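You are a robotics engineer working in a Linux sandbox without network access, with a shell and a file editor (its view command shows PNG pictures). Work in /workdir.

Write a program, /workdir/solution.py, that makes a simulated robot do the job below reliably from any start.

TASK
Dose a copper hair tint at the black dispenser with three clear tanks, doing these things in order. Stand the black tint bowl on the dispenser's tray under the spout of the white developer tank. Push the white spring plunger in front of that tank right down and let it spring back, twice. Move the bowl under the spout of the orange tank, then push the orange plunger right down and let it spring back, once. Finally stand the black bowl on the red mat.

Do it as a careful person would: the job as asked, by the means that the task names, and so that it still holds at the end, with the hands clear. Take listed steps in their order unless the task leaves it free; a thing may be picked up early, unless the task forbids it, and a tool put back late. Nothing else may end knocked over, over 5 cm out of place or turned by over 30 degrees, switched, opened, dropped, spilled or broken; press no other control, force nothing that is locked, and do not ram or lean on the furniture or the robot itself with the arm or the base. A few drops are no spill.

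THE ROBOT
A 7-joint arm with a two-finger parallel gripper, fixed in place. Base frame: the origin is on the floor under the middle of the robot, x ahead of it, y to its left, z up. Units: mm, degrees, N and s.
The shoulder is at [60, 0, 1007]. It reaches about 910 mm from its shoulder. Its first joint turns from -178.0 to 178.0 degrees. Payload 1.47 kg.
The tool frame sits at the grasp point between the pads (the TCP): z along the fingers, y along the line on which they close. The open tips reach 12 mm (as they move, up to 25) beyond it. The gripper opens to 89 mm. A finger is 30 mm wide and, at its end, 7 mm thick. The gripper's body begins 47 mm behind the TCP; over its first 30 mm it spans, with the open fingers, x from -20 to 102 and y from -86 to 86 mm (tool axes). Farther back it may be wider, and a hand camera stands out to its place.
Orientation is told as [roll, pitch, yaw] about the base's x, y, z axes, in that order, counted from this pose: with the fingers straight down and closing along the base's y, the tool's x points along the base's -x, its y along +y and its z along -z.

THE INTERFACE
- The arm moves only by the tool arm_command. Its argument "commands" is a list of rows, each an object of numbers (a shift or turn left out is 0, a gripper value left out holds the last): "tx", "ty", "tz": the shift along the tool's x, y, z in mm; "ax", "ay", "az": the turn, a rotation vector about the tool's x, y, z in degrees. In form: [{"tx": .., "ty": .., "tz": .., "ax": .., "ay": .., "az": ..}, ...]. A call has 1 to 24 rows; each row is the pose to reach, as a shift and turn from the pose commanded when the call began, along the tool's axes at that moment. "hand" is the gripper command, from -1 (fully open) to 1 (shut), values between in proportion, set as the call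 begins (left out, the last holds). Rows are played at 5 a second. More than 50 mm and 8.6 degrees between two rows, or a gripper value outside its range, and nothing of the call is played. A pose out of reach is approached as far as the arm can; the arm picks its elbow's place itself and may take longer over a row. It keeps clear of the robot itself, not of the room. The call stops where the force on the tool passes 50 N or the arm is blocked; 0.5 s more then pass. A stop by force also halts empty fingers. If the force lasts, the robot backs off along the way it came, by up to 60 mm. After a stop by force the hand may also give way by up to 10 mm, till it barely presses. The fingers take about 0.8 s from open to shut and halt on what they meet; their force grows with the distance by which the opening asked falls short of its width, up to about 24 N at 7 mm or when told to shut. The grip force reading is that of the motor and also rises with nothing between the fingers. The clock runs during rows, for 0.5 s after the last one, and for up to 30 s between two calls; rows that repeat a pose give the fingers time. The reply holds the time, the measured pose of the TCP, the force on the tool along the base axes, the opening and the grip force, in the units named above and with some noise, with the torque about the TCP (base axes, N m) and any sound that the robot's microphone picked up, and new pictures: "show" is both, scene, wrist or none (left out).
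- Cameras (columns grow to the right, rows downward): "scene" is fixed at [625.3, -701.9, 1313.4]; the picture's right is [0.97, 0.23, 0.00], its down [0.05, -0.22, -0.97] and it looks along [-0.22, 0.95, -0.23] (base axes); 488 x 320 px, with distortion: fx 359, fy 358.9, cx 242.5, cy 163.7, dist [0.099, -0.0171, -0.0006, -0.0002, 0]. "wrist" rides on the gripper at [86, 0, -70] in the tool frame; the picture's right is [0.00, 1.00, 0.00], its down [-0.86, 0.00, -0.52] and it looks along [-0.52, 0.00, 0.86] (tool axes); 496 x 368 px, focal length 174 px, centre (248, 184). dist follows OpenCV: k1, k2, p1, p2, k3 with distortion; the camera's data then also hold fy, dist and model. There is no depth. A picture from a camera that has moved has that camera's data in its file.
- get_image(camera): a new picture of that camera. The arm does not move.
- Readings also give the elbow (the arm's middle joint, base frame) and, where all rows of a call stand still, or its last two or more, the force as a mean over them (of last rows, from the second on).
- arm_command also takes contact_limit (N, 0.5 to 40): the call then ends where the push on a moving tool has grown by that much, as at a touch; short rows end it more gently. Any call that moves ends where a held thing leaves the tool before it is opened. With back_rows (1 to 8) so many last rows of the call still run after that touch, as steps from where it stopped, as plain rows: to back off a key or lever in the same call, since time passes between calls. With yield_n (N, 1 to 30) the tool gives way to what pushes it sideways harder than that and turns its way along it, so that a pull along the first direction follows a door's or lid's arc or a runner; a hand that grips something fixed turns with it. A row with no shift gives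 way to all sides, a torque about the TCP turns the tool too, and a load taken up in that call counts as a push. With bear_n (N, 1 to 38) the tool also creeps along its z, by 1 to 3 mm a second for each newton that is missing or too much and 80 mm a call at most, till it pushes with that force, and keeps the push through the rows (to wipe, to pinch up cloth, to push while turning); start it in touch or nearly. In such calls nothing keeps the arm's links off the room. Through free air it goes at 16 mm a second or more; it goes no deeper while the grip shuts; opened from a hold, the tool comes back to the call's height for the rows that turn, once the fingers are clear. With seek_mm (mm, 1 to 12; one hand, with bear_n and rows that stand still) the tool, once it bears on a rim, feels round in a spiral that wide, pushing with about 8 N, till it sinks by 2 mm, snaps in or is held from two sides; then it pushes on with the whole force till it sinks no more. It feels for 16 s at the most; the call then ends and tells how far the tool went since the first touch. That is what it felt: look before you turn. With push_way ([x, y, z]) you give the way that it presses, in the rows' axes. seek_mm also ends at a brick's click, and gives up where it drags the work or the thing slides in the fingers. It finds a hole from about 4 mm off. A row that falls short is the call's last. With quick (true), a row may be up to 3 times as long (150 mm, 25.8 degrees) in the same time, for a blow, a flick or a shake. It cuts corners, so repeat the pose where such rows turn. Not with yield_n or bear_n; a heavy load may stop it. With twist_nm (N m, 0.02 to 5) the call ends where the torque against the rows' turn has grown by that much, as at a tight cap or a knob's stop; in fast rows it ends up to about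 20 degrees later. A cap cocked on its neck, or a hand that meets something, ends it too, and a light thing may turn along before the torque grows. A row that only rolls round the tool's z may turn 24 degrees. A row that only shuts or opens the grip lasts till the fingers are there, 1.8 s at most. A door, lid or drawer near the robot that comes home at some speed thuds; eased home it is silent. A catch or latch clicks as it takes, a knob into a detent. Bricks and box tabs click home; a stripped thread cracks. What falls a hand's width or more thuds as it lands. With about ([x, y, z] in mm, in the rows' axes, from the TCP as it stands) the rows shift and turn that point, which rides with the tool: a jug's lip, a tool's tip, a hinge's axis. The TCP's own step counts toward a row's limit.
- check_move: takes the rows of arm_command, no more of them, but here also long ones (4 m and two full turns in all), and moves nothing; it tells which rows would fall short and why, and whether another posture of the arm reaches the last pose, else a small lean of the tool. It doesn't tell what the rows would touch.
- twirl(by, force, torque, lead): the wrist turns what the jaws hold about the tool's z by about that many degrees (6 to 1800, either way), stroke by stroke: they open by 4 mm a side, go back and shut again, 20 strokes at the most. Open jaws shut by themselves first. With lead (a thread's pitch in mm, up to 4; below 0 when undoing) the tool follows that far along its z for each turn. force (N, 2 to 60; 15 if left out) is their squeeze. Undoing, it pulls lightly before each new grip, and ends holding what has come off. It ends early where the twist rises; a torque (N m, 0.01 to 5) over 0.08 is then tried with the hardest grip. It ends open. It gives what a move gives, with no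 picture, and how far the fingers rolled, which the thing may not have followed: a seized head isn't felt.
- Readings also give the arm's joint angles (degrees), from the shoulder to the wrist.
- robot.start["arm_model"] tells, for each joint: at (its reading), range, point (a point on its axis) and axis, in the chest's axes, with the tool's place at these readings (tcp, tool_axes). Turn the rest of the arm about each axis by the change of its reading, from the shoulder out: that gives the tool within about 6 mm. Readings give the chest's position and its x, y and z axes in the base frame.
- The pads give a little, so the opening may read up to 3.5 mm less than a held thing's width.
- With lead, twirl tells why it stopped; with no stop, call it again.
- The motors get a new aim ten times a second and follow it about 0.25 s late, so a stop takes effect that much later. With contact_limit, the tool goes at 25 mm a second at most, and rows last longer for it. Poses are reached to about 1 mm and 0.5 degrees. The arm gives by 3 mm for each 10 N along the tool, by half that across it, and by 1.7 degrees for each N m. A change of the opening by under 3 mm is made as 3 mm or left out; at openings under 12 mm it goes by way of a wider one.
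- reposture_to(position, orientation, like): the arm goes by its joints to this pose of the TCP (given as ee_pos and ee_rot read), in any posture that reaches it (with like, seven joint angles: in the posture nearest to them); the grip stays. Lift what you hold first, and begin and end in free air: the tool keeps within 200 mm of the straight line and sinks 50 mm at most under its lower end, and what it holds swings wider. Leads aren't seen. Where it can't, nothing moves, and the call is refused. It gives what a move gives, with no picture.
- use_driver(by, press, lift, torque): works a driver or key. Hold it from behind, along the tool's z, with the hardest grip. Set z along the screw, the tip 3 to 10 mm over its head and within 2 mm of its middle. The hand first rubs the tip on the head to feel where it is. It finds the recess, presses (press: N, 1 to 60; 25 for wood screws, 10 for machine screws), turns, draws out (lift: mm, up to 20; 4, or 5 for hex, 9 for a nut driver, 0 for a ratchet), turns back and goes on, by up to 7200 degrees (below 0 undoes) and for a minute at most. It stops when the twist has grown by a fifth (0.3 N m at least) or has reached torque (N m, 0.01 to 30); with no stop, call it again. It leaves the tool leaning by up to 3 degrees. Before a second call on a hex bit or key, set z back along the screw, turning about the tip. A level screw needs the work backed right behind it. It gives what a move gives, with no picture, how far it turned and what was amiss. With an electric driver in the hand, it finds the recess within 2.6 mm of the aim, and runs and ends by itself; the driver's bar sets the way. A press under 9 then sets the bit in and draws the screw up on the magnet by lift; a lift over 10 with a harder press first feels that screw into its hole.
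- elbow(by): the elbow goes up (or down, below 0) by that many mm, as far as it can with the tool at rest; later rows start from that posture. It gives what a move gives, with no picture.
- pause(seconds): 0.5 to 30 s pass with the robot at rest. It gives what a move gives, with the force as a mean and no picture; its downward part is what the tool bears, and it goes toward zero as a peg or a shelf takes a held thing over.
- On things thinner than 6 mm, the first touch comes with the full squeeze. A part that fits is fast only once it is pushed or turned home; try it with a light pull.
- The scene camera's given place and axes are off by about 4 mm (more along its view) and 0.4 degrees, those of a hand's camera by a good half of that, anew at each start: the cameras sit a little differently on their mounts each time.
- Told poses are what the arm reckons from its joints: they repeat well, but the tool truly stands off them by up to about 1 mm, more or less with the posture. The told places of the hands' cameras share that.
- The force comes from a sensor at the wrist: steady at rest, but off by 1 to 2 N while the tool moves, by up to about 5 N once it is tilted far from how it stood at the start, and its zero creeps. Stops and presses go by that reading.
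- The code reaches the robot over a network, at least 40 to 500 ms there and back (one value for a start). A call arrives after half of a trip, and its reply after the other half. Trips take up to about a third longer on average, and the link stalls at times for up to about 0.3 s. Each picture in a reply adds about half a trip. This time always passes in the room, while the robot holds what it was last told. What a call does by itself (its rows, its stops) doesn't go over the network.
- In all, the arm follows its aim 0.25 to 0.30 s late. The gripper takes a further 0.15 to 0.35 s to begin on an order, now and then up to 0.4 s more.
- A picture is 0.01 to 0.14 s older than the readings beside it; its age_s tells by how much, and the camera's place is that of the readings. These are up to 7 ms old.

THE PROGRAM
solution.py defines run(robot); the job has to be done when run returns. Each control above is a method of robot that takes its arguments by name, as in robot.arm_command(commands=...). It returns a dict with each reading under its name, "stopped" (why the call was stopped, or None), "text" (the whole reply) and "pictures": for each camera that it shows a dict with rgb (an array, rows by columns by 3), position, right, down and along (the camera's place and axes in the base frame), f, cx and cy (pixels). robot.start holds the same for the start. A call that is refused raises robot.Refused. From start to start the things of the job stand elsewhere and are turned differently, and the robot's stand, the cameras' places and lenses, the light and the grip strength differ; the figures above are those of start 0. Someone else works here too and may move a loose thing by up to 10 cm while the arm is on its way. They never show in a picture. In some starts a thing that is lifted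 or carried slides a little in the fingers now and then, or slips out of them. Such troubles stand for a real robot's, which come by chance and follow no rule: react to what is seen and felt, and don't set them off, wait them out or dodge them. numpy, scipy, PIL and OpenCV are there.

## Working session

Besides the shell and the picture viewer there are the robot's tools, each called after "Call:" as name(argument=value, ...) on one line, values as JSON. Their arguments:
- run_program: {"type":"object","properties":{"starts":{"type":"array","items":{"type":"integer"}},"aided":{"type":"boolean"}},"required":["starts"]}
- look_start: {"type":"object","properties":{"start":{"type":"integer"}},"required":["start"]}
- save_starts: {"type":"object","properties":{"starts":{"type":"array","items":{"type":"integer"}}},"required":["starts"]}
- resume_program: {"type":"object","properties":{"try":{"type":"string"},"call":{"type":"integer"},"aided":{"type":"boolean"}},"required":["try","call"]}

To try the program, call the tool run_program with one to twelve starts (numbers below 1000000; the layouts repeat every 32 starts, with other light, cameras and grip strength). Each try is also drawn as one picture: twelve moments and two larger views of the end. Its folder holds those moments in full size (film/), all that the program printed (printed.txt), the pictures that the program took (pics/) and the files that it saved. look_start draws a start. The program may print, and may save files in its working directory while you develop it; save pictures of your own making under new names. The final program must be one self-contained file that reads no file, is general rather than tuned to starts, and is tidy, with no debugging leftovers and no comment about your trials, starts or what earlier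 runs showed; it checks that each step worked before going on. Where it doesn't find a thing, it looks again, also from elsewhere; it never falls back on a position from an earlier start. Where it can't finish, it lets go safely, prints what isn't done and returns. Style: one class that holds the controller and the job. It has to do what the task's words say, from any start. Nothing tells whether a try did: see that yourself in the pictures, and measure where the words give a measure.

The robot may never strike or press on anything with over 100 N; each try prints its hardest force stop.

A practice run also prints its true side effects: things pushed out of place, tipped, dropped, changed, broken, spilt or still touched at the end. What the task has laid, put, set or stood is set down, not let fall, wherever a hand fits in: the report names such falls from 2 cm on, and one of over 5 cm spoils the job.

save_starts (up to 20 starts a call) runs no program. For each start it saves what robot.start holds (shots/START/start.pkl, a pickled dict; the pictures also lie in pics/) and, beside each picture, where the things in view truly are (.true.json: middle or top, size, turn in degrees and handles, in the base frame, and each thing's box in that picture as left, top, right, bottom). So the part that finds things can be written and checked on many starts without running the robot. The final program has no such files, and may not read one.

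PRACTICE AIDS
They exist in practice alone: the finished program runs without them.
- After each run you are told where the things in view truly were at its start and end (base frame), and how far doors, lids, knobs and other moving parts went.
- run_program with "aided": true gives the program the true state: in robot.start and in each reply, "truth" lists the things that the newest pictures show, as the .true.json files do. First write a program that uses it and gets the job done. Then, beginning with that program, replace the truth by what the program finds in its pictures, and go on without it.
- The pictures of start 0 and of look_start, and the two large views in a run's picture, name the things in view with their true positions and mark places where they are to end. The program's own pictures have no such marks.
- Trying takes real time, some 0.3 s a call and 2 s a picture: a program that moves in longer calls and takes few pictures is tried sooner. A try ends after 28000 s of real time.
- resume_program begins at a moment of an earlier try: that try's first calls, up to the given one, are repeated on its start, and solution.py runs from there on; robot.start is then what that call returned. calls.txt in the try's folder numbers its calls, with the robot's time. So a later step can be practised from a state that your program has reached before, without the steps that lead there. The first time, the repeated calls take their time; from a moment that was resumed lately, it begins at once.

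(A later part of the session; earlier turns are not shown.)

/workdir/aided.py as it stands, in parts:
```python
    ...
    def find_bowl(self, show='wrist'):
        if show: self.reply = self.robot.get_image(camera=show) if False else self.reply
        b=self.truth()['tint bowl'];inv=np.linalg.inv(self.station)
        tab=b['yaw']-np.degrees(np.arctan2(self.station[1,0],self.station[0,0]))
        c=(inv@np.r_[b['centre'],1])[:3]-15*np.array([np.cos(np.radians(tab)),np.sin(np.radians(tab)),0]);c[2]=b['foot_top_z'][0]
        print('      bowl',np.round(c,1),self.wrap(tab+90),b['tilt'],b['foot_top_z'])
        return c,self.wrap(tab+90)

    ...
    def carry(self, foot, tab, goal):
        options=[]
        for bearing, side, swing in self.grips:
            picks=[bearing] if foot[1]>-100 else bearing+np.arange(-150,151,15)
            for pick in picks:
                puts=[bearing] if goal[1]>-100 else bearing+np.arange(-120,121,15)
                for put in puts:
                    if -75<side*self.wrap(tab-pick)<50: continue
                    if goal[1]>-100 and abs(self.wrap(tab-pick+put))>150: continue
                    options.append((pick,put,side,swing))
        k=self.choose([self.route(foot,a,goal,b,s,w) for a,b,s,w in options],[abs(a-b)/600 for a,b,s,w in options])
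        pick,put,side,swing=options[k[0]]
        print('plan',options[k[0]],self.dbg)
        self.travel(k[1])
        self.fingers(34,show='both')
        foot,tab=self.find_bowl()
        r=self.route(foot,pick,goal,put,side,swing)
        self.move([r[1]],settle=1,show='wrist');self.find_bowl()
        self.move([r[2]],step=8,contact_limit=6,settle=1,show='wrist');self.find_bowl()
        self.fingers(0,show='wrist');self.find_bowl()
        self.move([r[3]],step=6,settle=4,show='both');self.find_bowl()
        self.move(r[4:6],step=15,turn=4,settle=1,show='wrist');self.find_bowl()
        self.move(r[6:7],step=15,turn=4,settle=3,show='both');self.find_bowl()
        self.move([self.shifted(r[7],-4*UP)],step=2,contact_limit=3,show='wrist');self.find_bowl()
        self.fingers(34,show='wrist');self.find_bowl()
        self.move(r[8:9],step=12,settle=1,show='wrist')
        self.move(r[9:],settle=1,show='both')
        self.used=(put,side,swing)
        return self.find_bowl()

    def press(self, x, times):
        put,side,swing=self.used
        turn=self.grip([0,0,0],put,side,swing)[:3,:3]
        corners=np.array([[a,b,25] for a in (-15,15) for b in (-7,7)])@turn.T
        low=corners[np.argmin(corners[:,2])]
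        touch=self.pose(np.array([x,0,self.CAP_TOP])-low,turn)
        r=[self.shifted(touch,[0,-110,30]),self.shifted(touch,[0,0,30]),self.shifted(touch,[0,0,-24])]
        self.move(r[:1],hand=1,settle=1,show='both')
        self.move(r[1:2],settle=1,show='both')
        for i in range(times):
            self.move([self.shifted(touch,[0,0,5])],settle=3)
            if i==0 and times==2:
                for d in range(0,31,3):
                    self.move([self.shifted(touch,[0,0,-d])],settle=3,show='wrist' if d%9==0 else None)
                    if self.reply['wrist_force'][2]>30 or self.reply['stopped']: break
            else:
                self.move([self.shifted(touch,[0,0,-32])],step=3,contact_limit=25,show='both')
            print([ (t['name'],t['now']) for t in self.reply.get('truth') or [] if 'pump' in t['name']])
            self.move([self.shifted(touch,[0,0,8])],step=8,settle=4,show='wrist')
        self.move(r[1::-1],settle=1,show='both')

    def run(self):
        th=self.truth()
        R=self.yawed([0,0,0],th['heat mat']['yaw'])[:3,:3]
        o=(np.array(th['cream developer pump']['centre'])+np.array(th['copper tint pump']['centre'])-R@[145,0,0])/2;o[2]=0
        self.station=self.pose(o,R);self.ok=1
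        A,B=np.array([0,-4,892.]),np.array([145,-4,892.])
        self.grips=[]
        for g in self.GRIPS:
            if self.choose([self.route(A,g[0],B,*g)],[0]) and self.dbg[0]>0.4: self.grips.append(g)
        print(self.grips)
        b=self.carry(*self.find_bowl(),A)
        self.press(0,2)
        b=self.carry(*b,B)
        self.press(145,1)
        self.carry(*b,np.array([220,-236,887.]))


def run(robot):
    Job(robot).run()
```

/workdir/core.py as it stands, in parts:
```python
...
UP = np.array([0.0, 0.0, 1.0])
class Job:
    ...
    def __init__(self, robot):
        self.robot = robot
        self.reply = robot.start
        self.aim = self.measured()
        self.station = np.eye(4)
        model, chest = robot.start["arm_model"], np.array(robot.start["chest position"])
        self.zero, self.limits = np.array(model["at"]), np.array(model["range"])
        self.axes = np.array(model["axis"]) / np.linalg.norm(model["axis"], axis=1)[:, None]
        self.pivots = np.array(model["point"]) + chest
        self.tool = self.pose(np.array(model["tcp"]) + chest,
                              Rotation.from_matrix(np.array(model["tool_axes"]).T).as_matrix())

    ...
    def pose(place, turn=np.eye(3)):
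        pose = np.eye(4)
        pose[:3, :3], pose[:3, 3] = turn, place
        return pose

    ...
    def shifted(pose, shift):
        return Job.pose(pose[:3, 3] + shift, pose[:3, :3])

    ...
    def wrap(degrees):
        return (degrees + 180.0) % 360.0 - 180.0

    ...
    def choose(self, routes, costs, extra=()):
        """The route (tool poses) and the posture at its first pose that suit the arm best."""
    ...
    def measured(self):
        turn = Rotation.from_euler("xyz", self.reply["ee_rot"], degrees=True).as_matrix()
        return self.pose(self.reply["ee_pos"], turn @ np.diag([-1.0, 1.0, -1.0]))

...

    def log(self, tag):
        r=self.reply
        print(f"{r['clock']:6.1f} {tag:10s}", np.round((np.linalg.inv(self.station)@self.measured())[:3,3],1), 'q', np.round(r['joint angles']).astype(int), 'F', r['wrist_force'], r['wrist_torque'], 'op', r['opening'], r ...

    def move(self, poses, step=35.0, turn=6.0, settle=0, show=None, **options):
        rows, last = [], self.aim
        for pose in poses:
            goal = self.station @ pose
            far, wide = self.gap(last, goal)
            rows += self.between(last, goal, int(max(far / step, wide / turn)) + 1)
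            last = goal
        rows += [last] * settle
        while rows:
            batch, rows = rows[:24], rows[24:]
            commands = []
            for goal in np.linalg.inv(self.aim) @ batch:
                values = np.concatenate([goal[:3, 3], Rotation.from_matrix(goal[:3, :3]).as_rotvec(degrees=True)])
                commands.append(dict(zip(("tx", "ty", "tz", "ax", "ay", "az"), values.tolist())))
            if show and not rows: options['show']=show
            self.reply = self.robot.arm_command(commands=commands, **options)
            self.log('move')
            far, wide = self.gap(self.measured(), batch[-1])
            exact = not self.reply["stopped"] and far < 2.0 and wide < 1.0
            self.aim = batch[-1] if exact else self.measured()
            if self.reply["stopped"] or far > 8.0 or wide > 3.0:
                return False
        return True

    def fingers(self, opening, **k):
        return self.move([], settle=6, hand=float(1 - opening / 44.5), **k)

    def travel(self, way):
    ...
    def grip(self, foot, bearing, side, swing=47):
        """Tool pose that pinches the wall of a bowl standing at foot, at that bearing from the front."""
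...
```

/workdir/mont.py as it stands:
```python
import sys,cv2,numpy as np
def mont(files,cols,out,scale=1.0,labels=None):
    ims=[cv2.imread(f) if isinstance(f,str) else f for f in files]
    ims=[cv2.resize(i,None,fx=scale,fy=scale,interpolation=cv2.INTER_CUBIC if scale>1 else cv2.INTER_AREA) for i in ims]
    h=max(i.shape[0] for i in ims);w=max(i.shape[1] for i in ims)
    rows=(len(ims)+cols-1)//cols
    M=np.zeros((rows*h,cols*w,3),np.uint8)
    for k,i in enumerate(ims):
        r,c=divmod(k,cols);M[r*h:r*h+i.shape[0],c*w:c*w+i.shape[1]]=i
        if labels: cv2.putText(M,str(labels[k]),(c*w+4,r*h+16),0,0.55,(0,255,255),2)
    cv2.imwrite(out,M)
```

Call:
run_program(starts=[0], aided=true)

```text
start 0: the program ran to its end; ended at 130 s after 62 calls; force stops 0; side effects: none; picture: runs/004_start0/film.png
truly, at the start (base frame, mm): tint bowl middle [357.0, 122.0, 905.0], turned 150.0 degrees; tray under the cream developer spout top [580.0, 333.0, 892.0], turned -45.0 degrees; cream developer pump middle [580.0, 333.0, 1113.0], slid to -0.0 (shut 0.0, open 22.0); tray under the copper tint spout top [682.0, 230.0, 892.0], turned -45.0 degrees; copper tint pump middle [682.0, 230.0, 1113.0], slid to -0.0 (shut 0.0, open 22.0); heat mat middle [568.0, 10.0, 883.0], turned -45.0 degrees
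truly, at the end (base frame, mm): tint bowl middle [557.0, 19.0, 912.0], turned 147.0 degrees; tray under the cream developer spout top [580.0, 333.0, 892.0], turned -45.0 degrees; cream developer pump middle [580.0, 333.0, 1113.0], slid to -0.0 (shut 0.0, open 22.0); tray under the copper tint spout top [682.0, 230.0, 892.0], turned -45.0 degrees; copper tint pump middle [682.0, 230.0, 1113.0], slid to -0.0 (shut 0.0, open 22.0); heat mat middle [568.0, 10.0, 883.0], turned -45.0 degrees; tint brush middle [643.0, -177.0, 884.0], turned -42.0 degrees; test strand tile middle [707.0, -113.0, 883.0], turned -45.0 degrees; brown tint pump middle [785.0, 128.0, 1113.0], slid to -0.0 (shut 0.0, open 22.0); tinting chest first drawer middle [600.0, 133.0, 715.0], slid to 0.0 (shut 0.0, open 376.0); tint dispenser middle [707.0, 255.0, 1072.0], turned -45.0 degrees; tint mixer paddle middle [912.0, -35.0, 946.0], turned to -0.0 degrees (shut 0.0, open 360.0); tint mixer head middle [935.0, -12.0, 1040.0], slid to -0.0 (shut 0.0, open 105.0); tint mixer middle [919.0, -28.0, 1027.0], turned -45.0 degrees
truly, parts that move: cream developer pump slides from 0 (shut) to 22 (open) mm: -0 at the start, -0 to 22 on the way, -0 at the end; copper tint pump slides from 0 (shut) to 22 (open) mm: -0 at the start, -0 to 20 on the way, -0 at the end; tinting chest first drawer slides from 0 (shut) to 376 (open) mm: 0 at the start, 0 to 0 on the way, 0 at the end; brown tint pump slides from 0 (shut) to 22 (open) mm: -0 at the start, -0 to -0 on the way, -0 at the end; tint mixer paddle turns from 0 (shut) to 360 (open) degrees: -0 at the start, -0 to -0 on the way, -0 at the end; tint mixer head slides from 0 (shut) to 105 (open) mm: -0 at the start, -0 to -0 on the way, -0 at the end
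36.5] q [  53   -9  -52   94   38   77 -118] F [1.5, -1.3, 0.7] [0.07, 0.17, 0.2] op 0.0 19.5  
      wanted [  55   -9  -53   94   37   77 -118]
 105.0 repost     [ 140.8 -145.4 1041.1] q [ 112  -32 -102  104   21   66 -118] F [1.1, -0.7, 0.4] [0.03, 0.1, 0.11] op 0.0 19.5  
      wanted [ 113  -29 -105  104   24   67 -120]
 107.6 move       [ 140.4 -145.2 1041.5] q [ 112  -32 -102  104   21   65 -118] F [1.0, -0.8, 0.6] [0.01, 0.1, 0.11] op 34.0 0.0  
      bowl [138.4   1.4 892. ] -78.0 0 [892.0, 943.0]
 109.2 move       [140.7 -73.  972. ] q [ 131  -44 -113   98   13   56 -115] F [0.9, -0.8, 0.7] [0.0, 0.07, 0.09] op 34.0 0.1  
      bowl [138.4   1.4 892. ] -78.0 0 [892.0, 943.0]
 111.8 move       [115.6 -49.9 943.7] q [ 136  -45 -115  100   13   50 -114] F [1.0, -0.7, 0.9] [-0.03, 0.09, 0.11] op 34.0 0.1  
      bowl [138.4   1.4 892. ] -78.0 0 [892.0, 943.0]
 114.4 move       [115.6 -49.9 943.5] q [ 136  -45 -115  100   13   50 -114] F [1.3, -0.8, 0.9] [-0.05, 0.15, 0.14] op 8.0 23.8  
      bowl [1.377e+02 6.000e-01 8.900e+02] -78.0 2 [890.0, 947.0]
 116.3 move       [115.7 -50.7 950.5] q [ 135  -45 -114  100   13   51 -114] F [1.0, -0.5, -0.1] [-0.05, 0.13, 0.11] op 8.0 24.0  
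      bowl [1.377e+02 6.000e-01 8.970e+02] -78.0 2 [897.0, 954.0]
 120.8 move       [ 197.7 -287.6  950. ] q [  92  -36 -104  115   15   69 -133] F [1.1, -0.5, -0.3] [-0.02, 0.14, 0.11] op 8.0 23.7  
      bowl [ 220.5 -236.2  896. ] -78.0 2 [896.0, 954.0]
 122.2 move       [ 197.5 -287.4  950. ] q [  92  -36 -104  115   15   69 -133] F [1.1, -0.6, -0.1] [-0.03, 0.13, 0.12] op 8.0 23.8  
      bowl [ 219.8 -235.5  896. ] -78.0 2 [896.0, 954.0]
 124.7 move       [ 197.5 -286.9  938.3] q [  94  -36 -105  116   15   68 -134] F [1.2, -0.7, 1.7] [-0.04, 0.13, 0.14] op 8.0 24.1 stopped in row 9: the force on the tool changed by as much as was asked; the commanded pose now lies on the row's line, as far along as the tool got 
      bowl [ 219.8 -235.5  885. ] -78.0 2 [885.0, 942.0]
 127.0 move       [ 197.5 -286.9  938.3] q [  94  -36 -105  116   15   68 -134] F [1.1, -0.8, 0.8] [-0.02, 0.1, 0.13] op 34.0 0.0  
      bowl [ 220.5 -234.8  887. ] -78.0 0 [887.0, 938.0]
 128.6 move       [ 222.5 -311.8  966.6] q [  91  -37 -105  110   13   75 -133] F [0.8, -1.0, 0.7] [0.01, 0.07, 0.09] op 34.0 0.0  
 130.0 move       [ 222.3 -311.6 1036.3] q [  88  -34  -99  104   16   83 -129] F [1.0, -0.8, 0.5] [0.01, 0.08, 0.1] op 34.0 0.0  
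      bowl [ 220.5 -234.8  887. ] -78.0 0 [887.0, 938.0]
```

```bash
cd /workdir; head -95 runs/004_start0/printed.txt | cut -c1-190
```

```text
[(17, 1, 50), (27, 1, 48), (-17, -1, 50), (-27, -1, 48), (-35, -1, 48)]
      bowl [   6.  -302.6  880. ] -75.0 0 [880.0, 931.0]
plan (np.int64(-12), -27, -1, 48) (0.76, array([  42.,  -38.,  -53.,  137.,   18.,   86., -135.]), array([  79.,  -19.,  -64.,  126.,   40.,   57., -122.]), 2)
   4.1 repost     [  27.2 -373.6 1029.6] q [  42  -38  -53  137   18   86 -135] F [0.3, -0.6, 0.9] [-0.05, -0.01, 0.01] op 88.8 0.1  
      wanted [  42  -38  -53  137   18   86 -135]
   6.7 move       [  27.2 -373.6 1029.7] q [  42  -38  -53  137   18   86 -135] F [0.4, -0.6, 0.9] [-0.05, 0.0, 0.02] op 34.4 0.1  
      bowl [   6.  -302.6  880. ] -75.0 0 [880.0, 931.0]
   8.0 move       [  28.  -375.9  959.7] q [  44  -34  -60  144   17   78 -144] F [0.6, -0.7, 0.5] [0.01, 0.04, 0.03] op 34.4 0.1  
      bowl [   6.  -302.6  880. ] -75.0 0 [880.0, 931.0]
  10.7 move       [  -2.7 -359.6  930.6] q [  45  -33  -59  150   19   71 -144] F [0.1, -0.8, 0.8] [-0.02, -0.02, -0.02] op 34.4 0.0  
      bowl [   6.  -302.6  880. ] -75.0 0 [880.0, 931.0]
  13.1 move       [  -2.7 -359.6  930.5] q [  45  -33  -59  150   19   71 -144] F [0.2, -0.7, 0.9] [-0.05, 0.01, -0.01] op 8.8 24.1  
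      bowl [   4.5 -303.6  877. ] -73.0 2 [877.0, 936.0]
  15.3 move       [  -2.2 -359.4  949.7] q [  44  -35  -56  149   19   73 -142] F [0.2, -0.6, 0.0] [-0.01, 0.03, 0.0] op 8.8 24.3  
      bowl [   5.2 -302.9  896. ] -73.0 2 [896.0, 955.0]
  18.8 move       [ -22.5 -182.6  950. ] q [  68  -15  -56  140   50   51 -138] F [0.7, -0.6, 0.2] [-0.03, 0.09, 0.08] op 8.8 24.0  
      bowl [  -1.3 -129.9  896. ] -88.0 3 [896.0, 956.0]
  21.9 move       [-22.9 -56.2 949.6] q [  69   19  -56  116   76   68 -142] F [0.7, -1.0, 0.2] [0.01, 0.09, 0.08] op 7.6 23.9  
      bowl [ -1.3  -1.2 891. ] -88.0 3 [891.0, 951.0]
  23.2 move       [-23.  -56.1 947.5] q [  69   19  -56  116   76   68 -143] F [1.0, -0.6, 1.0] [-0.01, 0.08, 0.09] op 7.6 23.9 stopped in row 3: the force on the tool changed by as much as 
      bowl [-2.00e+00 -5.00e-01  8.89e+02] -88.0 3 [889.0, 949.0]
  25.6 move       [-23.  -56.1 947.5] q [  69   19  -56  116   76   68 -143] F [0.8, -0.8, 0.7] [-0.01, 0.08, 0.09] op 33.6 0.1  
      bowl [-1.30e+00  2.00e-01  8.92e+02] -88.0 0 [892.0, 943.0]
  27.2 move       [  2.8 -79.7 971.8] q [  68   14  -58  117   70   70 -141] F [0.9, -0.8, 0.4] [0.03, 0.09, 0.09] op 33.6 0.1  
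  28.7 move       [   3.3 -145.8 1041.6] q [  70  -14  -56  125   45   60 -126] F [0.8, -0.9, 0.6] [0.02, 0.08, 0.09] op 33.6 0.1  
      bowl [-1.30e+00  2.00e-01  8.92e+02] -88.0 0 [892.0, 943.0]
  30.6 move       [   6.3 -116.  1179.5] q [  72  -10  -57  103   42   75 -111] F [0.7, -0.9, 0.4] [0.04, 0.07, 0.07] op 0.0 19.6  
  32.3 move       [   6.2   -5.3 1178.4] q [  58   22  -58   78   69   90 -114] F [1.0, -1.0, 0.6] [0.02, 0.09, 0.1] op 0.0 19.4  
  33.8 move       [   6.3   -5.4 1153.7] q [  61   23  -60   83   70   88 -117] F [0.7, -0.7, 0.9] [-0.04, 0.06, 0.07] op 0.0 19.7  
  35.2 move       [   6.4   -5.4 1148.6] q [  61   23  -60   84   70   87 -118] F [0.6, -0.9, 0.8] [-0.01, 0.05, 0.06] op 0.0 19.4  
  36.6 move       [   6.5   -5.5 1146.8] q [  61   23  -60   84   70   87 -118] F [1.6, -0.6, 3.3] [-0.01, 0.07, 0.1] op 0.0 19.9  
  38.0 move       [   6.5   -5.7 1145.6] q [  62   22  -60   84   70   87 -118] F [1.3, -0.5, 5.1] [0.03, 0.07, 0.11] op 0.0 19.9  
  39.4 move       [   6.5   -5.3 1140.4] q [  61   23  -59   84   70   87 -119] F [1.2, 0.1, 6.7] [0.07, 0.08, 0.11] op 0.0 19.7  
  40.9 move       [   6.7   -5.6 1138.3] q [  61   23  -59   85   70   87 -120] F [1.2, -0.3, 7.6] [0.09, 0.1, 0.13] op 0.0 19.2  
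  42.2 move       [   6.5   -5.4 1135.7] q [  61   23  -59   85   70   87 -120] F [0.6, 0.0, 8.2] [0.07, 0.07, 0.1] op 0.0 19.6  
  43.6 move       [   6.6   -5.8 1132.1] q [  62   22  -59   86   70   85 -120] F [0.8, 1.0, 9.6] [0.12, 0.05, 0.09] op 0.0 19.6  ['heard: click']
  45.1 move       [   6.4   -5.6 1130. ] q [  62   22  -59   87   70   85 -120] F [0.6, -0.2, 10.1] [0.15, 0.08, 0.11] op 0.0 19.3  
  46.5 move       [   6.5   -5.7 1125.6] q [  62   23  -59   87   70   85 -120] F [0.9, 1.4, 11.9] [0.13, 0.05, 0.1] op 0.0 19.0  
  47.9 move       [   6.5   -5.8 1124.3] q [  62   22  -59   87   70   85 -121] F [0.4, 1.2, 13.8] [0.2, 0.07, 0.12] op 0.0 19.2  
  49.3 move       [   6.5   -6.  1124.1] q [  62   22  -59   88   70   85 -121] F [-0.8, 1.4, 20.7] [0.28, 0.07, 0.12] op 0.0 19.5  
[('cream developer pump', 22.0), ('copper tint pump', -0.0), ('brown tint pump', -0.0)]
  51.7 move       [   6.5   -4.9 1144.2] q [  60   23  -58   83   69   87 -117] F [-1.3, -0.7, 5.3] [0.08, 0.14, 0.11] op 0.0 19.7  
  53.1 move       [   7.9   -5.4 1150.9] q [  60   22  -58   83   69   87 -117] F [0.9, -0.8, 0.3] [0.04, 0.09, 0.1] op 0.0 19.5  
  56.1 move       [   8.    -5.7 1124.8] q [  62   22  -59   88   71   84 -121] F [-0.2, -1.0, 12.1] [0.11, 0.05, 0.09] op 0.0 19.4  ['heard: click']
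[('cream developer pump', 21.7), ('copper tint pump', -0.0), ('brown tint pump', -0.0)]
  58.4 move       [   5.2   -4.8 1148.6] q [  60   23  -58   83   69   87 -117] F [0.8, -0.8, 0.6] [0.0, 0.08, 0.08] op 0.0 19.7  
  60.2 move       [   7.3 -115.8 1178.2] q [  75  -10  -60  103   42   75 -110] F [0.8, -0.8, 0.6] [0.0, 0.07, 0.08] op 0.0 19.5  
plan (-35, -35, -1, 48) (1.0, array([  10.,  -13.,    2.,  130.,   59.,   60., -127.]), array([  -0.,    6.,   -5.,  109.,   54.,   74., -133.]), 2)
  62.6 repost     [  -9.4 -145.  1041.5] q [  10  -12    1  130   58   60 -127] F [1.0, -1.1, 0.8] [0.01, 0.11, 0.13] op 0.0 18.8  
      wanted [  10  -13    2  130   59   60 -127]
  65.0 move       [  -9.3 -144.9 1041.6] q [  10  -12    1  130   58   60 -127] F [1.2, -0.7, 1.0] [-0.06, 0.13, 0.14] op 34.0 0.2  
      bowl [-1.30e+00  2.00e-01  8.92e+02] -88.0 0 [892.0, 943.0]
  66.5 move       [ -8.7 -74.  971.9] q [  13    4    5  123   66   51 -134] F [1.3, -1.0, 0.5] [0.02, 0.13, 0.16] op 34.0 0.1  
      bowl [-1.30e+00  2.00e-01  8.92e+02] -88.0 0 [892.0, 943.0]
  69.1 move       [-30.9 -47.2 943.3] q [  16    9    7  122   69   45 -136] F [1.2, -1.0, 0.5] [0.02, 0.12, 0.15] op 34.0 0.1  
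      bowl [-1.30e+00  2.00e-01  8.92e+02] -88.0 0 [892.0, 943.0]
  71.6 move       [-30.9 -47.2 943.1] q [  16    9    7  122   69   45 -136] F [1.3, -1.2, 0.8] [0.01, 0.16, 0.16] op 8.4 24.7  
      bowl [-1.3e+00  2.0e-01  8.9e+02] -88.0 2 [890.0, 948.0]
  73.4 move       [-31.4 -47.4 949.9] q [  16    9    7  122   69   46 -135] F [1.0, -0.7, -0.4] [0.03, 0.14, 0.13] op 8.4 24.2  
      bowl [-1.30e+00  2.00e-01  8.96e+02] -88.0 2 [896.0, 954.0]
  76.5 move       [116.1 -51.1 951.1] q [   6   21    0  103   60   61 -136] F [1.0, -0.7, 0.3] [-0.04, 0.14, 0.12] op 7.6 24.3  
      bowl [143.7  -1.2 896. ] -85.0 4 [896.0, 956.0]
  77.9 move       [115.8 -51.1 951.3] q [   6   21    0  103   60   61 -136] F [1.0, -0.7, 0.1] [-0.03, 0.14, 0.12] op 7.6 23.6  
      bowl [143.7  -1.2 896. ] -85.0 4 [896.0, 956.0]
  79.7 move       [115.6 -51.1 945.3] q [   6   22    0  104   60   60 -137] F [1.0, -1.1, 1.5] [-0.03, 0.14, 0.15] op 7.6 24.4 stopped in row 6: the force on the tool changed by as much as 
      bowl [ 1.43e+02 -5.00e-01  8.90e+02] -85.0 4 [890.0, 950.0]
  82.0 move       [115.6 -51.1 945.3] q [   6   22    0  104   60   60 -137] F [1.2, -0.9, 0.8] [-0.01, 0.12, 0.15] op 34.4 0.1  
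      bowl [138.4   1.4 892. ] -78.0 0 [892.0, 943.0]
  83.6 move       [137.3 -79.1 971.6] q [   3   19   -1  104   58   65 -136] F [1.0, -0.6, 0.5] [0.0, 0.1, 0.12] op 34.4 0.0  
  85.1 move       [ 136.7 -145.1 1041.3] q [  -1    6   -4  109   54   74 -133] F [1.3, -0.9, 0.6] [0.02, 0.13, 0.15] op 34.4 0.1  
      bowl [138.4   1.4 892. ] -78.0 0 [892.0, 943.0]
  87.0 move       [ 151.1 -117.5 1178.3] q [  -2   10   -4   84   51   87 -117] F [1.2, -0.7, 0.6] [0.0, 0.11, 0.14] op 0.0 19.1  
  88.9 move       [ 150.1   -7.6 1178.5] q [   4   29    0   59   50   84 -106] F [1.1, -0.7, 0.7] [-0.01, 0.11, 0.13] op 0.0 19.7  
  90.3 move       [ 150.4   -7.  1153.6] q [   4   28    0   64   50   81 -109] F [1.0, -1.1, 0.6] [0.04, 0.1, 0.13] op 0.0 19.6  
  93.5 move       [ 150.6   -7.4 1126.3] q [   4   26    1   71   51   77 -114] F [1.2, -1.1, 11.5] [0.1, 0.06, 0.14] op 0.0 19.3  ['heard: click']
[('cream developer pump', -0.0), ('copper tint pump', 20.0), ('brown tint pump', -0.0)]
  95.8 move       [ 151.1   -6.2 1147.4] q [   3   28    1   64   50   81 -109] F [0.1, -1.1, 2.1] [0.03, 0.1, 0.11] op 0.0 19.3  
  97.7 move       [ 150.8 -115.9 1178.5] q [  -3   11   -1   83   51   87 -116] F [1.1, -1.1, 0.5] [0.04, 0.11, 0.13] op 0.0 19.1  
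plan (-27, np.int64(-27), -1, 48) (0.97, array([ 113.,  -29., -105.,  104.,   24.,   67., -120.]), array([  91.,  -28., -104.,  103.,   21.,   84., -133.]), 2)
 102.9 repost     [ 129.2 -163.8 1236.5] q [  53   -9  -52   94   38   77 -118] F [1.5, -1.3, 0.7] [0.07, 0.17, 0.2] op 0.0 19.5  
      wanted [  55   -9  -53   94   37   77 -118]
 105.0 repost     [ 140.8 -145.4 1041.1] q [ 112  -32 -102  104   21   66 -118] F [1.1, -0.7, 0.4] [0.03, 0.1, 0.11] op 0.0 19.5  
      wanted [ 113  -29 -105  104   24   67 -120]
 107.6 move       [ 140.4 -145.2 1041.5] q [ 112  -32 -102  104   21   65 -118] F [1.0, -0.8, 0.6] [0.01, 0.1, 0.11] op 34.0 0.0  
      bowl [138.4   1.4 892. ] -78.0 0 [892.0, 943.0]
 109.2 move       [140.7 -73.  972. ] q [ 131  -44 -113   98   13   56 -115] F [0.9, -0.8, 0.7] [0.0, 0.07, 0.09] op 34.0 0.1  
      bowl [138.4   1.4 892. ] -78.0 0 [892.0, 943.0]
 111.8 move       [115.6 -49.9 943.7] q [ 136  -45 -115  100   13   50 -114] F [1.0, -0.7, 0.9] [-0.03, 0.09, 0.11] op 34.0 0.1  
      bowl [138.4   1.4 892. ] -78.0 0 [892.0, 943.0]
 114.4 move       [115.6 -49.9 943.5] q [ 136  -45 -115  100   13   50 -114] F [1.3, -0.8, 0.9] [-0.05, 0.15, 0.14] op 8.0 23.8  
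      bowl [1.377e+02 6.000e-01 8.900e+02] -78.0 2 [890.0, 947.0]
 116.3 move       [115.7 -50.7 950.5] q [ 135  -45 -114  100   13   51 -114] F [1.0, -0.5, -0.1] [-0.05, 0.13, 0.11] op 8.0 24.0  
      bowl [1.377e+02 6.000e-01 8.970e+02] -78.0 2 [897.0, 954.0]
 120.8 move       [ 197.7 -287.6  950. ] q [  92  -36 -104  115   15   69 -133] F [1.1, -0.5, -0.3] [-0.02, 0.14, 0.11] op 8.0 23.7  
      bowl [ 220.5 -236.2  896. ] -78.0 2 [896.0, 954.0]
```

View /workdir/runs/004_start0/film.png

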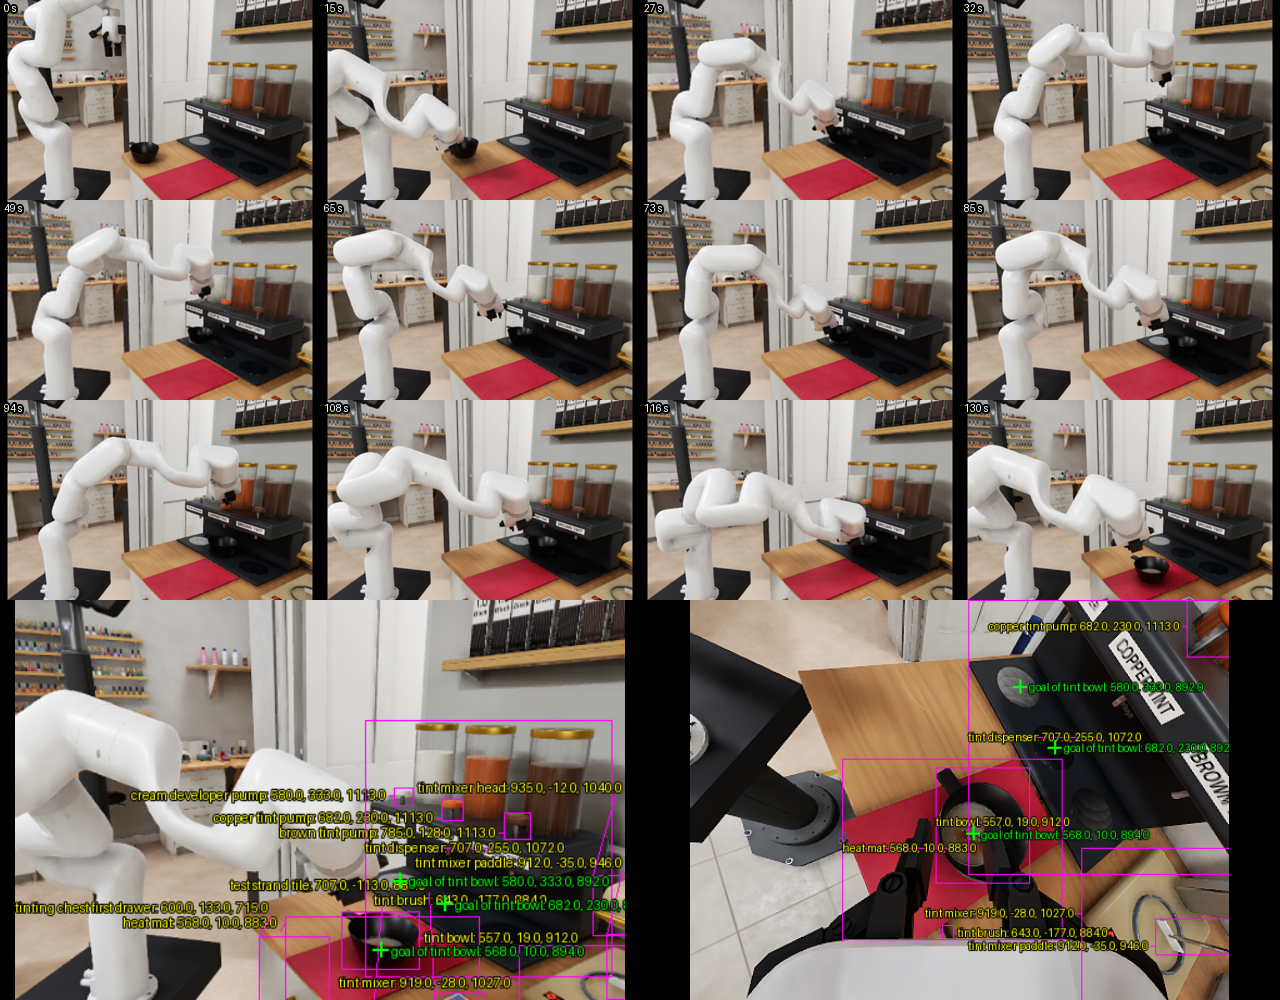

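```bash
cd /workdir; python3 -c "
from mont import *
import glob
f=sorted(glob.glob('runs/004_start0/pics/*wrist.png'))
print([x[-13:-10] for x in f])
sel=[x for x in f if int(x[-13:-10]) in (2,4,6,8,9,11,12,13,14,21,34,37,40,42,44,46)]
mont(sel,4,'v/z.png',1.0,[x[-13:-10] for x in sel])
"
```

```text
['000', '002', '003', '004', '005', '007', '008', '009', '010', '011', '012', '014', '015', '016', '018', '022', '025', '029', '032', '034', '035', '036', '038', '039', '040', '041', '043', '044', '045', '046', '047', '048', '050', '051', '052', '054', '055', '056', '060', '061', '062', '063', '065', '066', '067', '068', '069', '070', '071']
```

View /workdir/v/z.png

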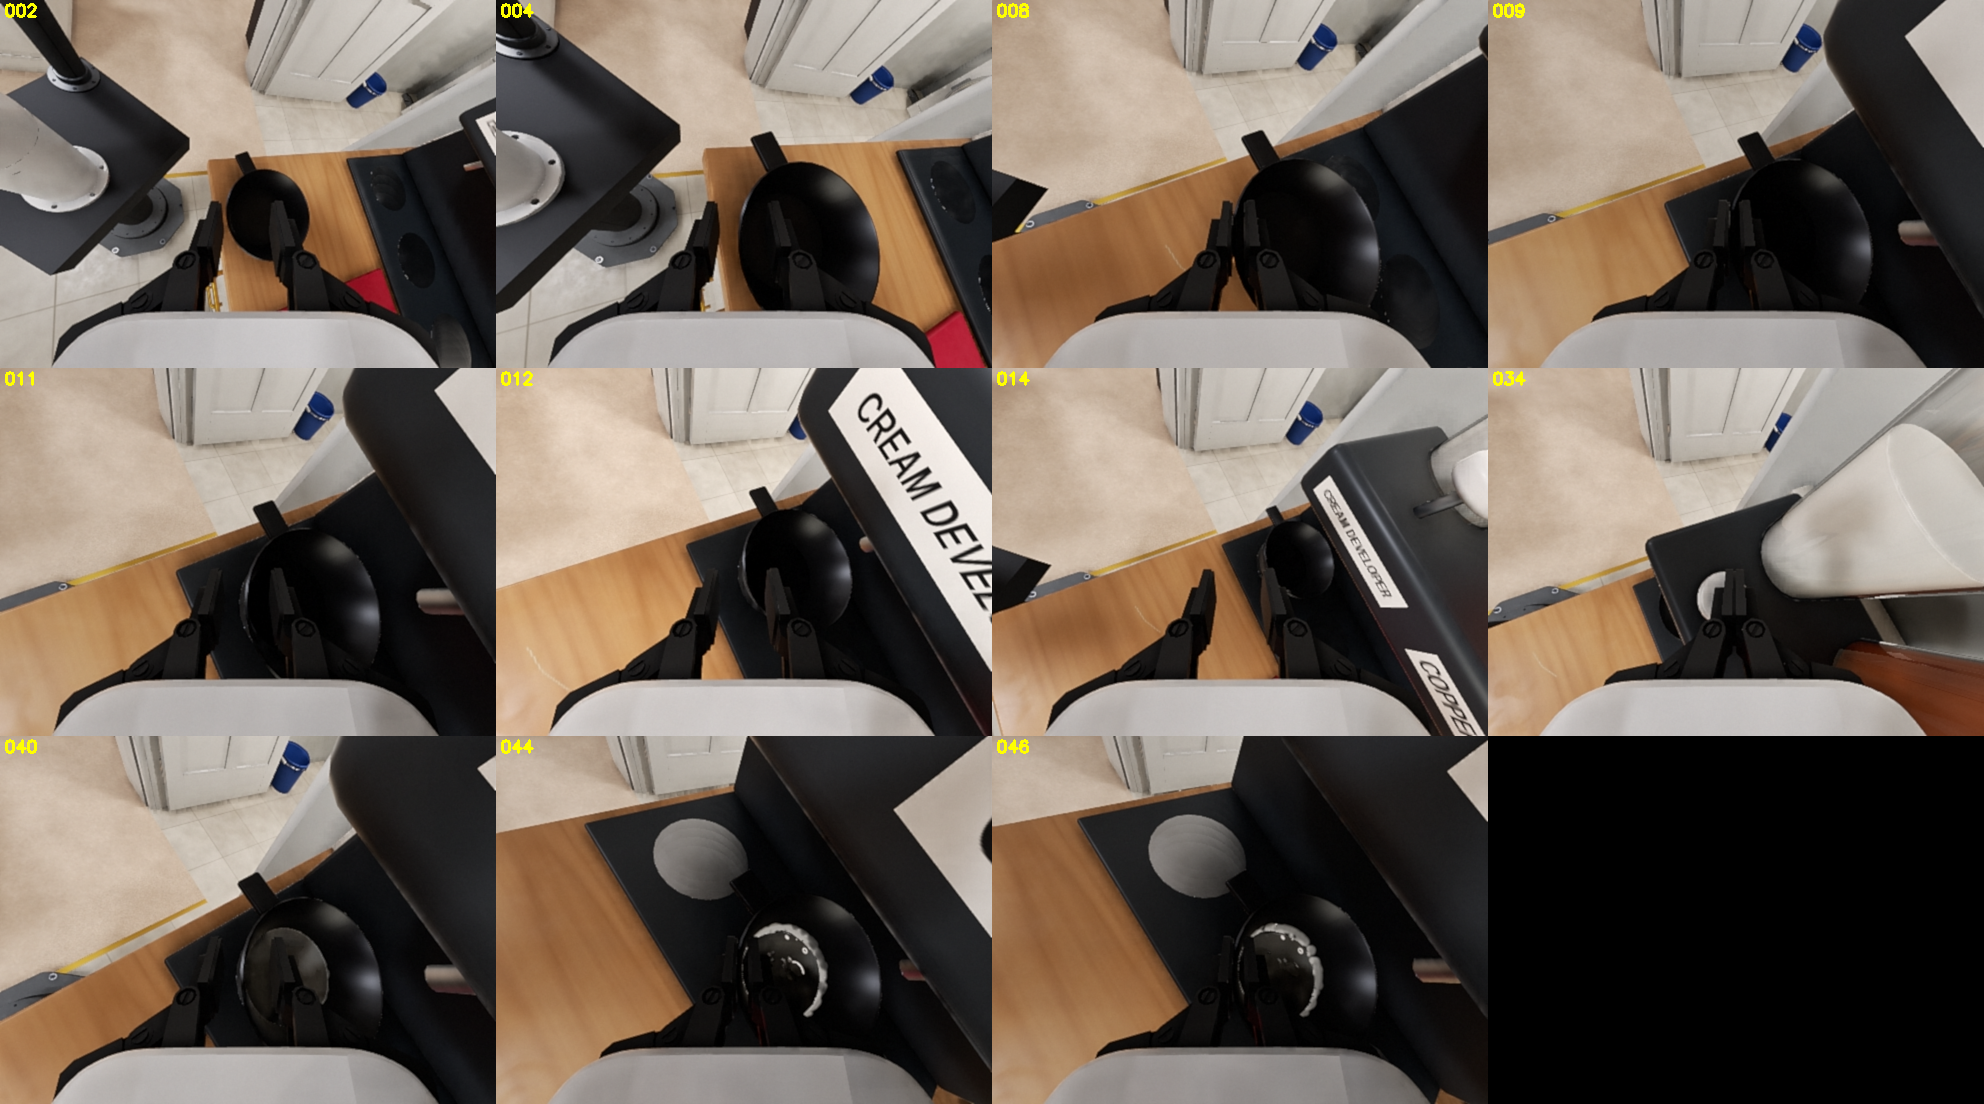

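```bash
cd /workdir; python3 - <<'E'
s=open('core.py').read()
s=s.replace("""            exact = not self.reply["stopped"] and far < 2.0 and wide < 1.0
            self.aim = batch[-1] if exact else self.measured()
            if self.reply["stopped"] or far > 8.0 or wide > 3.0:
""","""            exact = not self.reply["stopped"] and far < 2.5 and wide < 1.0
            self.aim = batch[-1] if exact else self.measured()
            if not exact and not self.reply['stopped']: print(self.reply['text'])
            if self.reply["stopped"] or far > 8.0 or wide > 3.0:
""")
s=s.replace("""    def log(self, tag):
        r=self.reply
""","""    def log(self, tag):
        r=self.reply
        if r['pictures']:
            import pickle
            self.rec=getattr(self,'rec',0)+1
            pickle.dump((self.tag,r),open(f'rec{self.rec:03d}.pkl','wb'))
""")
s=s.replace("        self.station = np.eye(4)\n","        self.station = np.eye(4)\n        self.tag = ''\n")
open('core.py','w').write(s)
s=open('aided.py').read()
a=s.index("    def press(");b=s.index("    def run(self)")
s=s[:a]+'''    def press(self, x, times):
        put,side,swing=self.used
        turn=self.grip([0,0,0],put,side,swing)[:3,:3]
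        corners=np.array([[a,b,25] for a in (-15,15) for b in (-7,7)])@turn.T
        low=corners[np.argmin(corners[:,2])]
        touch=self.pose(np.array([x,0,self.CAP_TOP])-low,turn)
        r=[self.shifted(touch,[0,-110,30]),self.shifted(touch,[0,0,30]),self.shifted(touch,[0,0,-24])]
        self.tag='prepress'
        self.move(r[:1],hand=1,settle=1,show='wrist')
        self.tag='hover'
        self.move(r[1:2],settle=1,show='wrist')
        for i in range(times):
            self.move([self.shifted(touch,[0,0,6])],settle=1)
            self.tag='pressed'
            self.move([self.shifted(touch,[0,0,-55])],step=3,contact_limit=18,show='wrist')
            print([ (t['name'],t['now']) for t in self.reply.get('truth') or [] if 'pump' in t['name']])
            self.move([self.shifted(touch,[0,0,10])],step=8,settle=4)
        self.move(r[1::-1],settle=1)

    def view(self, eye, target, roll):
        along=np.subtract(target,eye)/np.linalg.norm(np.subtract(target,eye))
        right=np.cross(along,UP);right/=np.linalg.norm(right)
        down=np.cross(along,right)
        camera=self.pose(eye,Rotation.from_rotvec(along*roll,degrees=True).as_matrix()@np.stack([right,down,along],1))
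        p=self.robot.start['pictures']['wrist']
        mount=np.linalg.inv(self.first)@self.pose(p['position'],np.stack([p['right'],p['down'],p['along']],1))
        mount[:3,:3]=Rotation.from_matrix(mount[:3,:3]).as_matrix()
        return camera@np.linalg.inv(mount)

    def survey(self):
        for sign in (1,-1):
            opts=[(x,y,sign*roll) for x in (0,90,180) for y in (-220,-280) for roll in (40,65,90,115)]
            k=self.choose([[self.view([x,y,1260],[90,-130,950],roll)] for x,y,roll in opts],[abs(x-90)/600+abs(abs(r)-90)/150+abs(y+280)/600 for x,y,r in opts])
            print('survey',k and opts[k[0]],self.dbg)
            if k:
                self.travel(k[1]);self.tag='survey';self.fingers(0,show='both')

'''+s[b:]
s=s.replace("        A,B=np","        self.first=self.aim;self.survey()\n        A,B=np")
s=s.replace("""        self.fingers(34,show='both')
        foot,tab=self.find_bowl()
""","""        self.tag='overlook';self.fingers(34,show='both')
        foot,tab=self.find_bowl()
        self.SLOPE={18:20,20:16,16:18}[self.SLOPE];print('slope',self.SLOPE)
""")
for a,t in (("self.move([r[1]]",'backed'),("self.move([r[2]]",'around'),("self.fingers(0,show='wrist')",'shut'),("self.move([r[3]]",'lifted'),("self.move(r[4:6]",'carried'),("self.move(r[6:7]",'over'),("self.move([self.shifted(r[7]",'down'),("self.fingers(34,show='wrist')",'open'),("self.move(r[8:9]",'backed2'),("self.move(r[9:]",'overlook2')):
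    s=s.replace("        "+a,f"        self.tag='{t}';"+a)
s=s.replace("self.fingers(0,show='wrist')","self.fingers(0,show='wrist')").replace("settle=4,show='both'","settle=4,show='wrist'").replace("settle=3,show='both'","settle=3,show='wrist'")
s=s.replace("np.round(c,1),self.wrap(tab+90),b['tilt'],b['foot_top_z']","'%.1f %.1f'%tuple(c[:2]),'z',np.mean(b['foot_top_z'])-25.5,'tab',round(self.wrap(tab+90)),'tilt',b['tilt']")
s=s.replace("        self.tag='down';self.move([self.shifted(r[7],-4*UP)],step=2,contact_limit=3,show='wrist');self.find_bowl()\n        self.tag='open';self.fingers(34,show='wrist');self.find_bowl()\n","        self.tag='down';self.move([self.shifted(r[7],-6*UP)],step=2,contact_limit=3)\n        self.tag='open';self.fingers(34,show='wrist');self.find_bowl()\n")
open('aided.py','w').write(s)
E
cat core.py aided.py > solution.py
```

```text
(no output)
```

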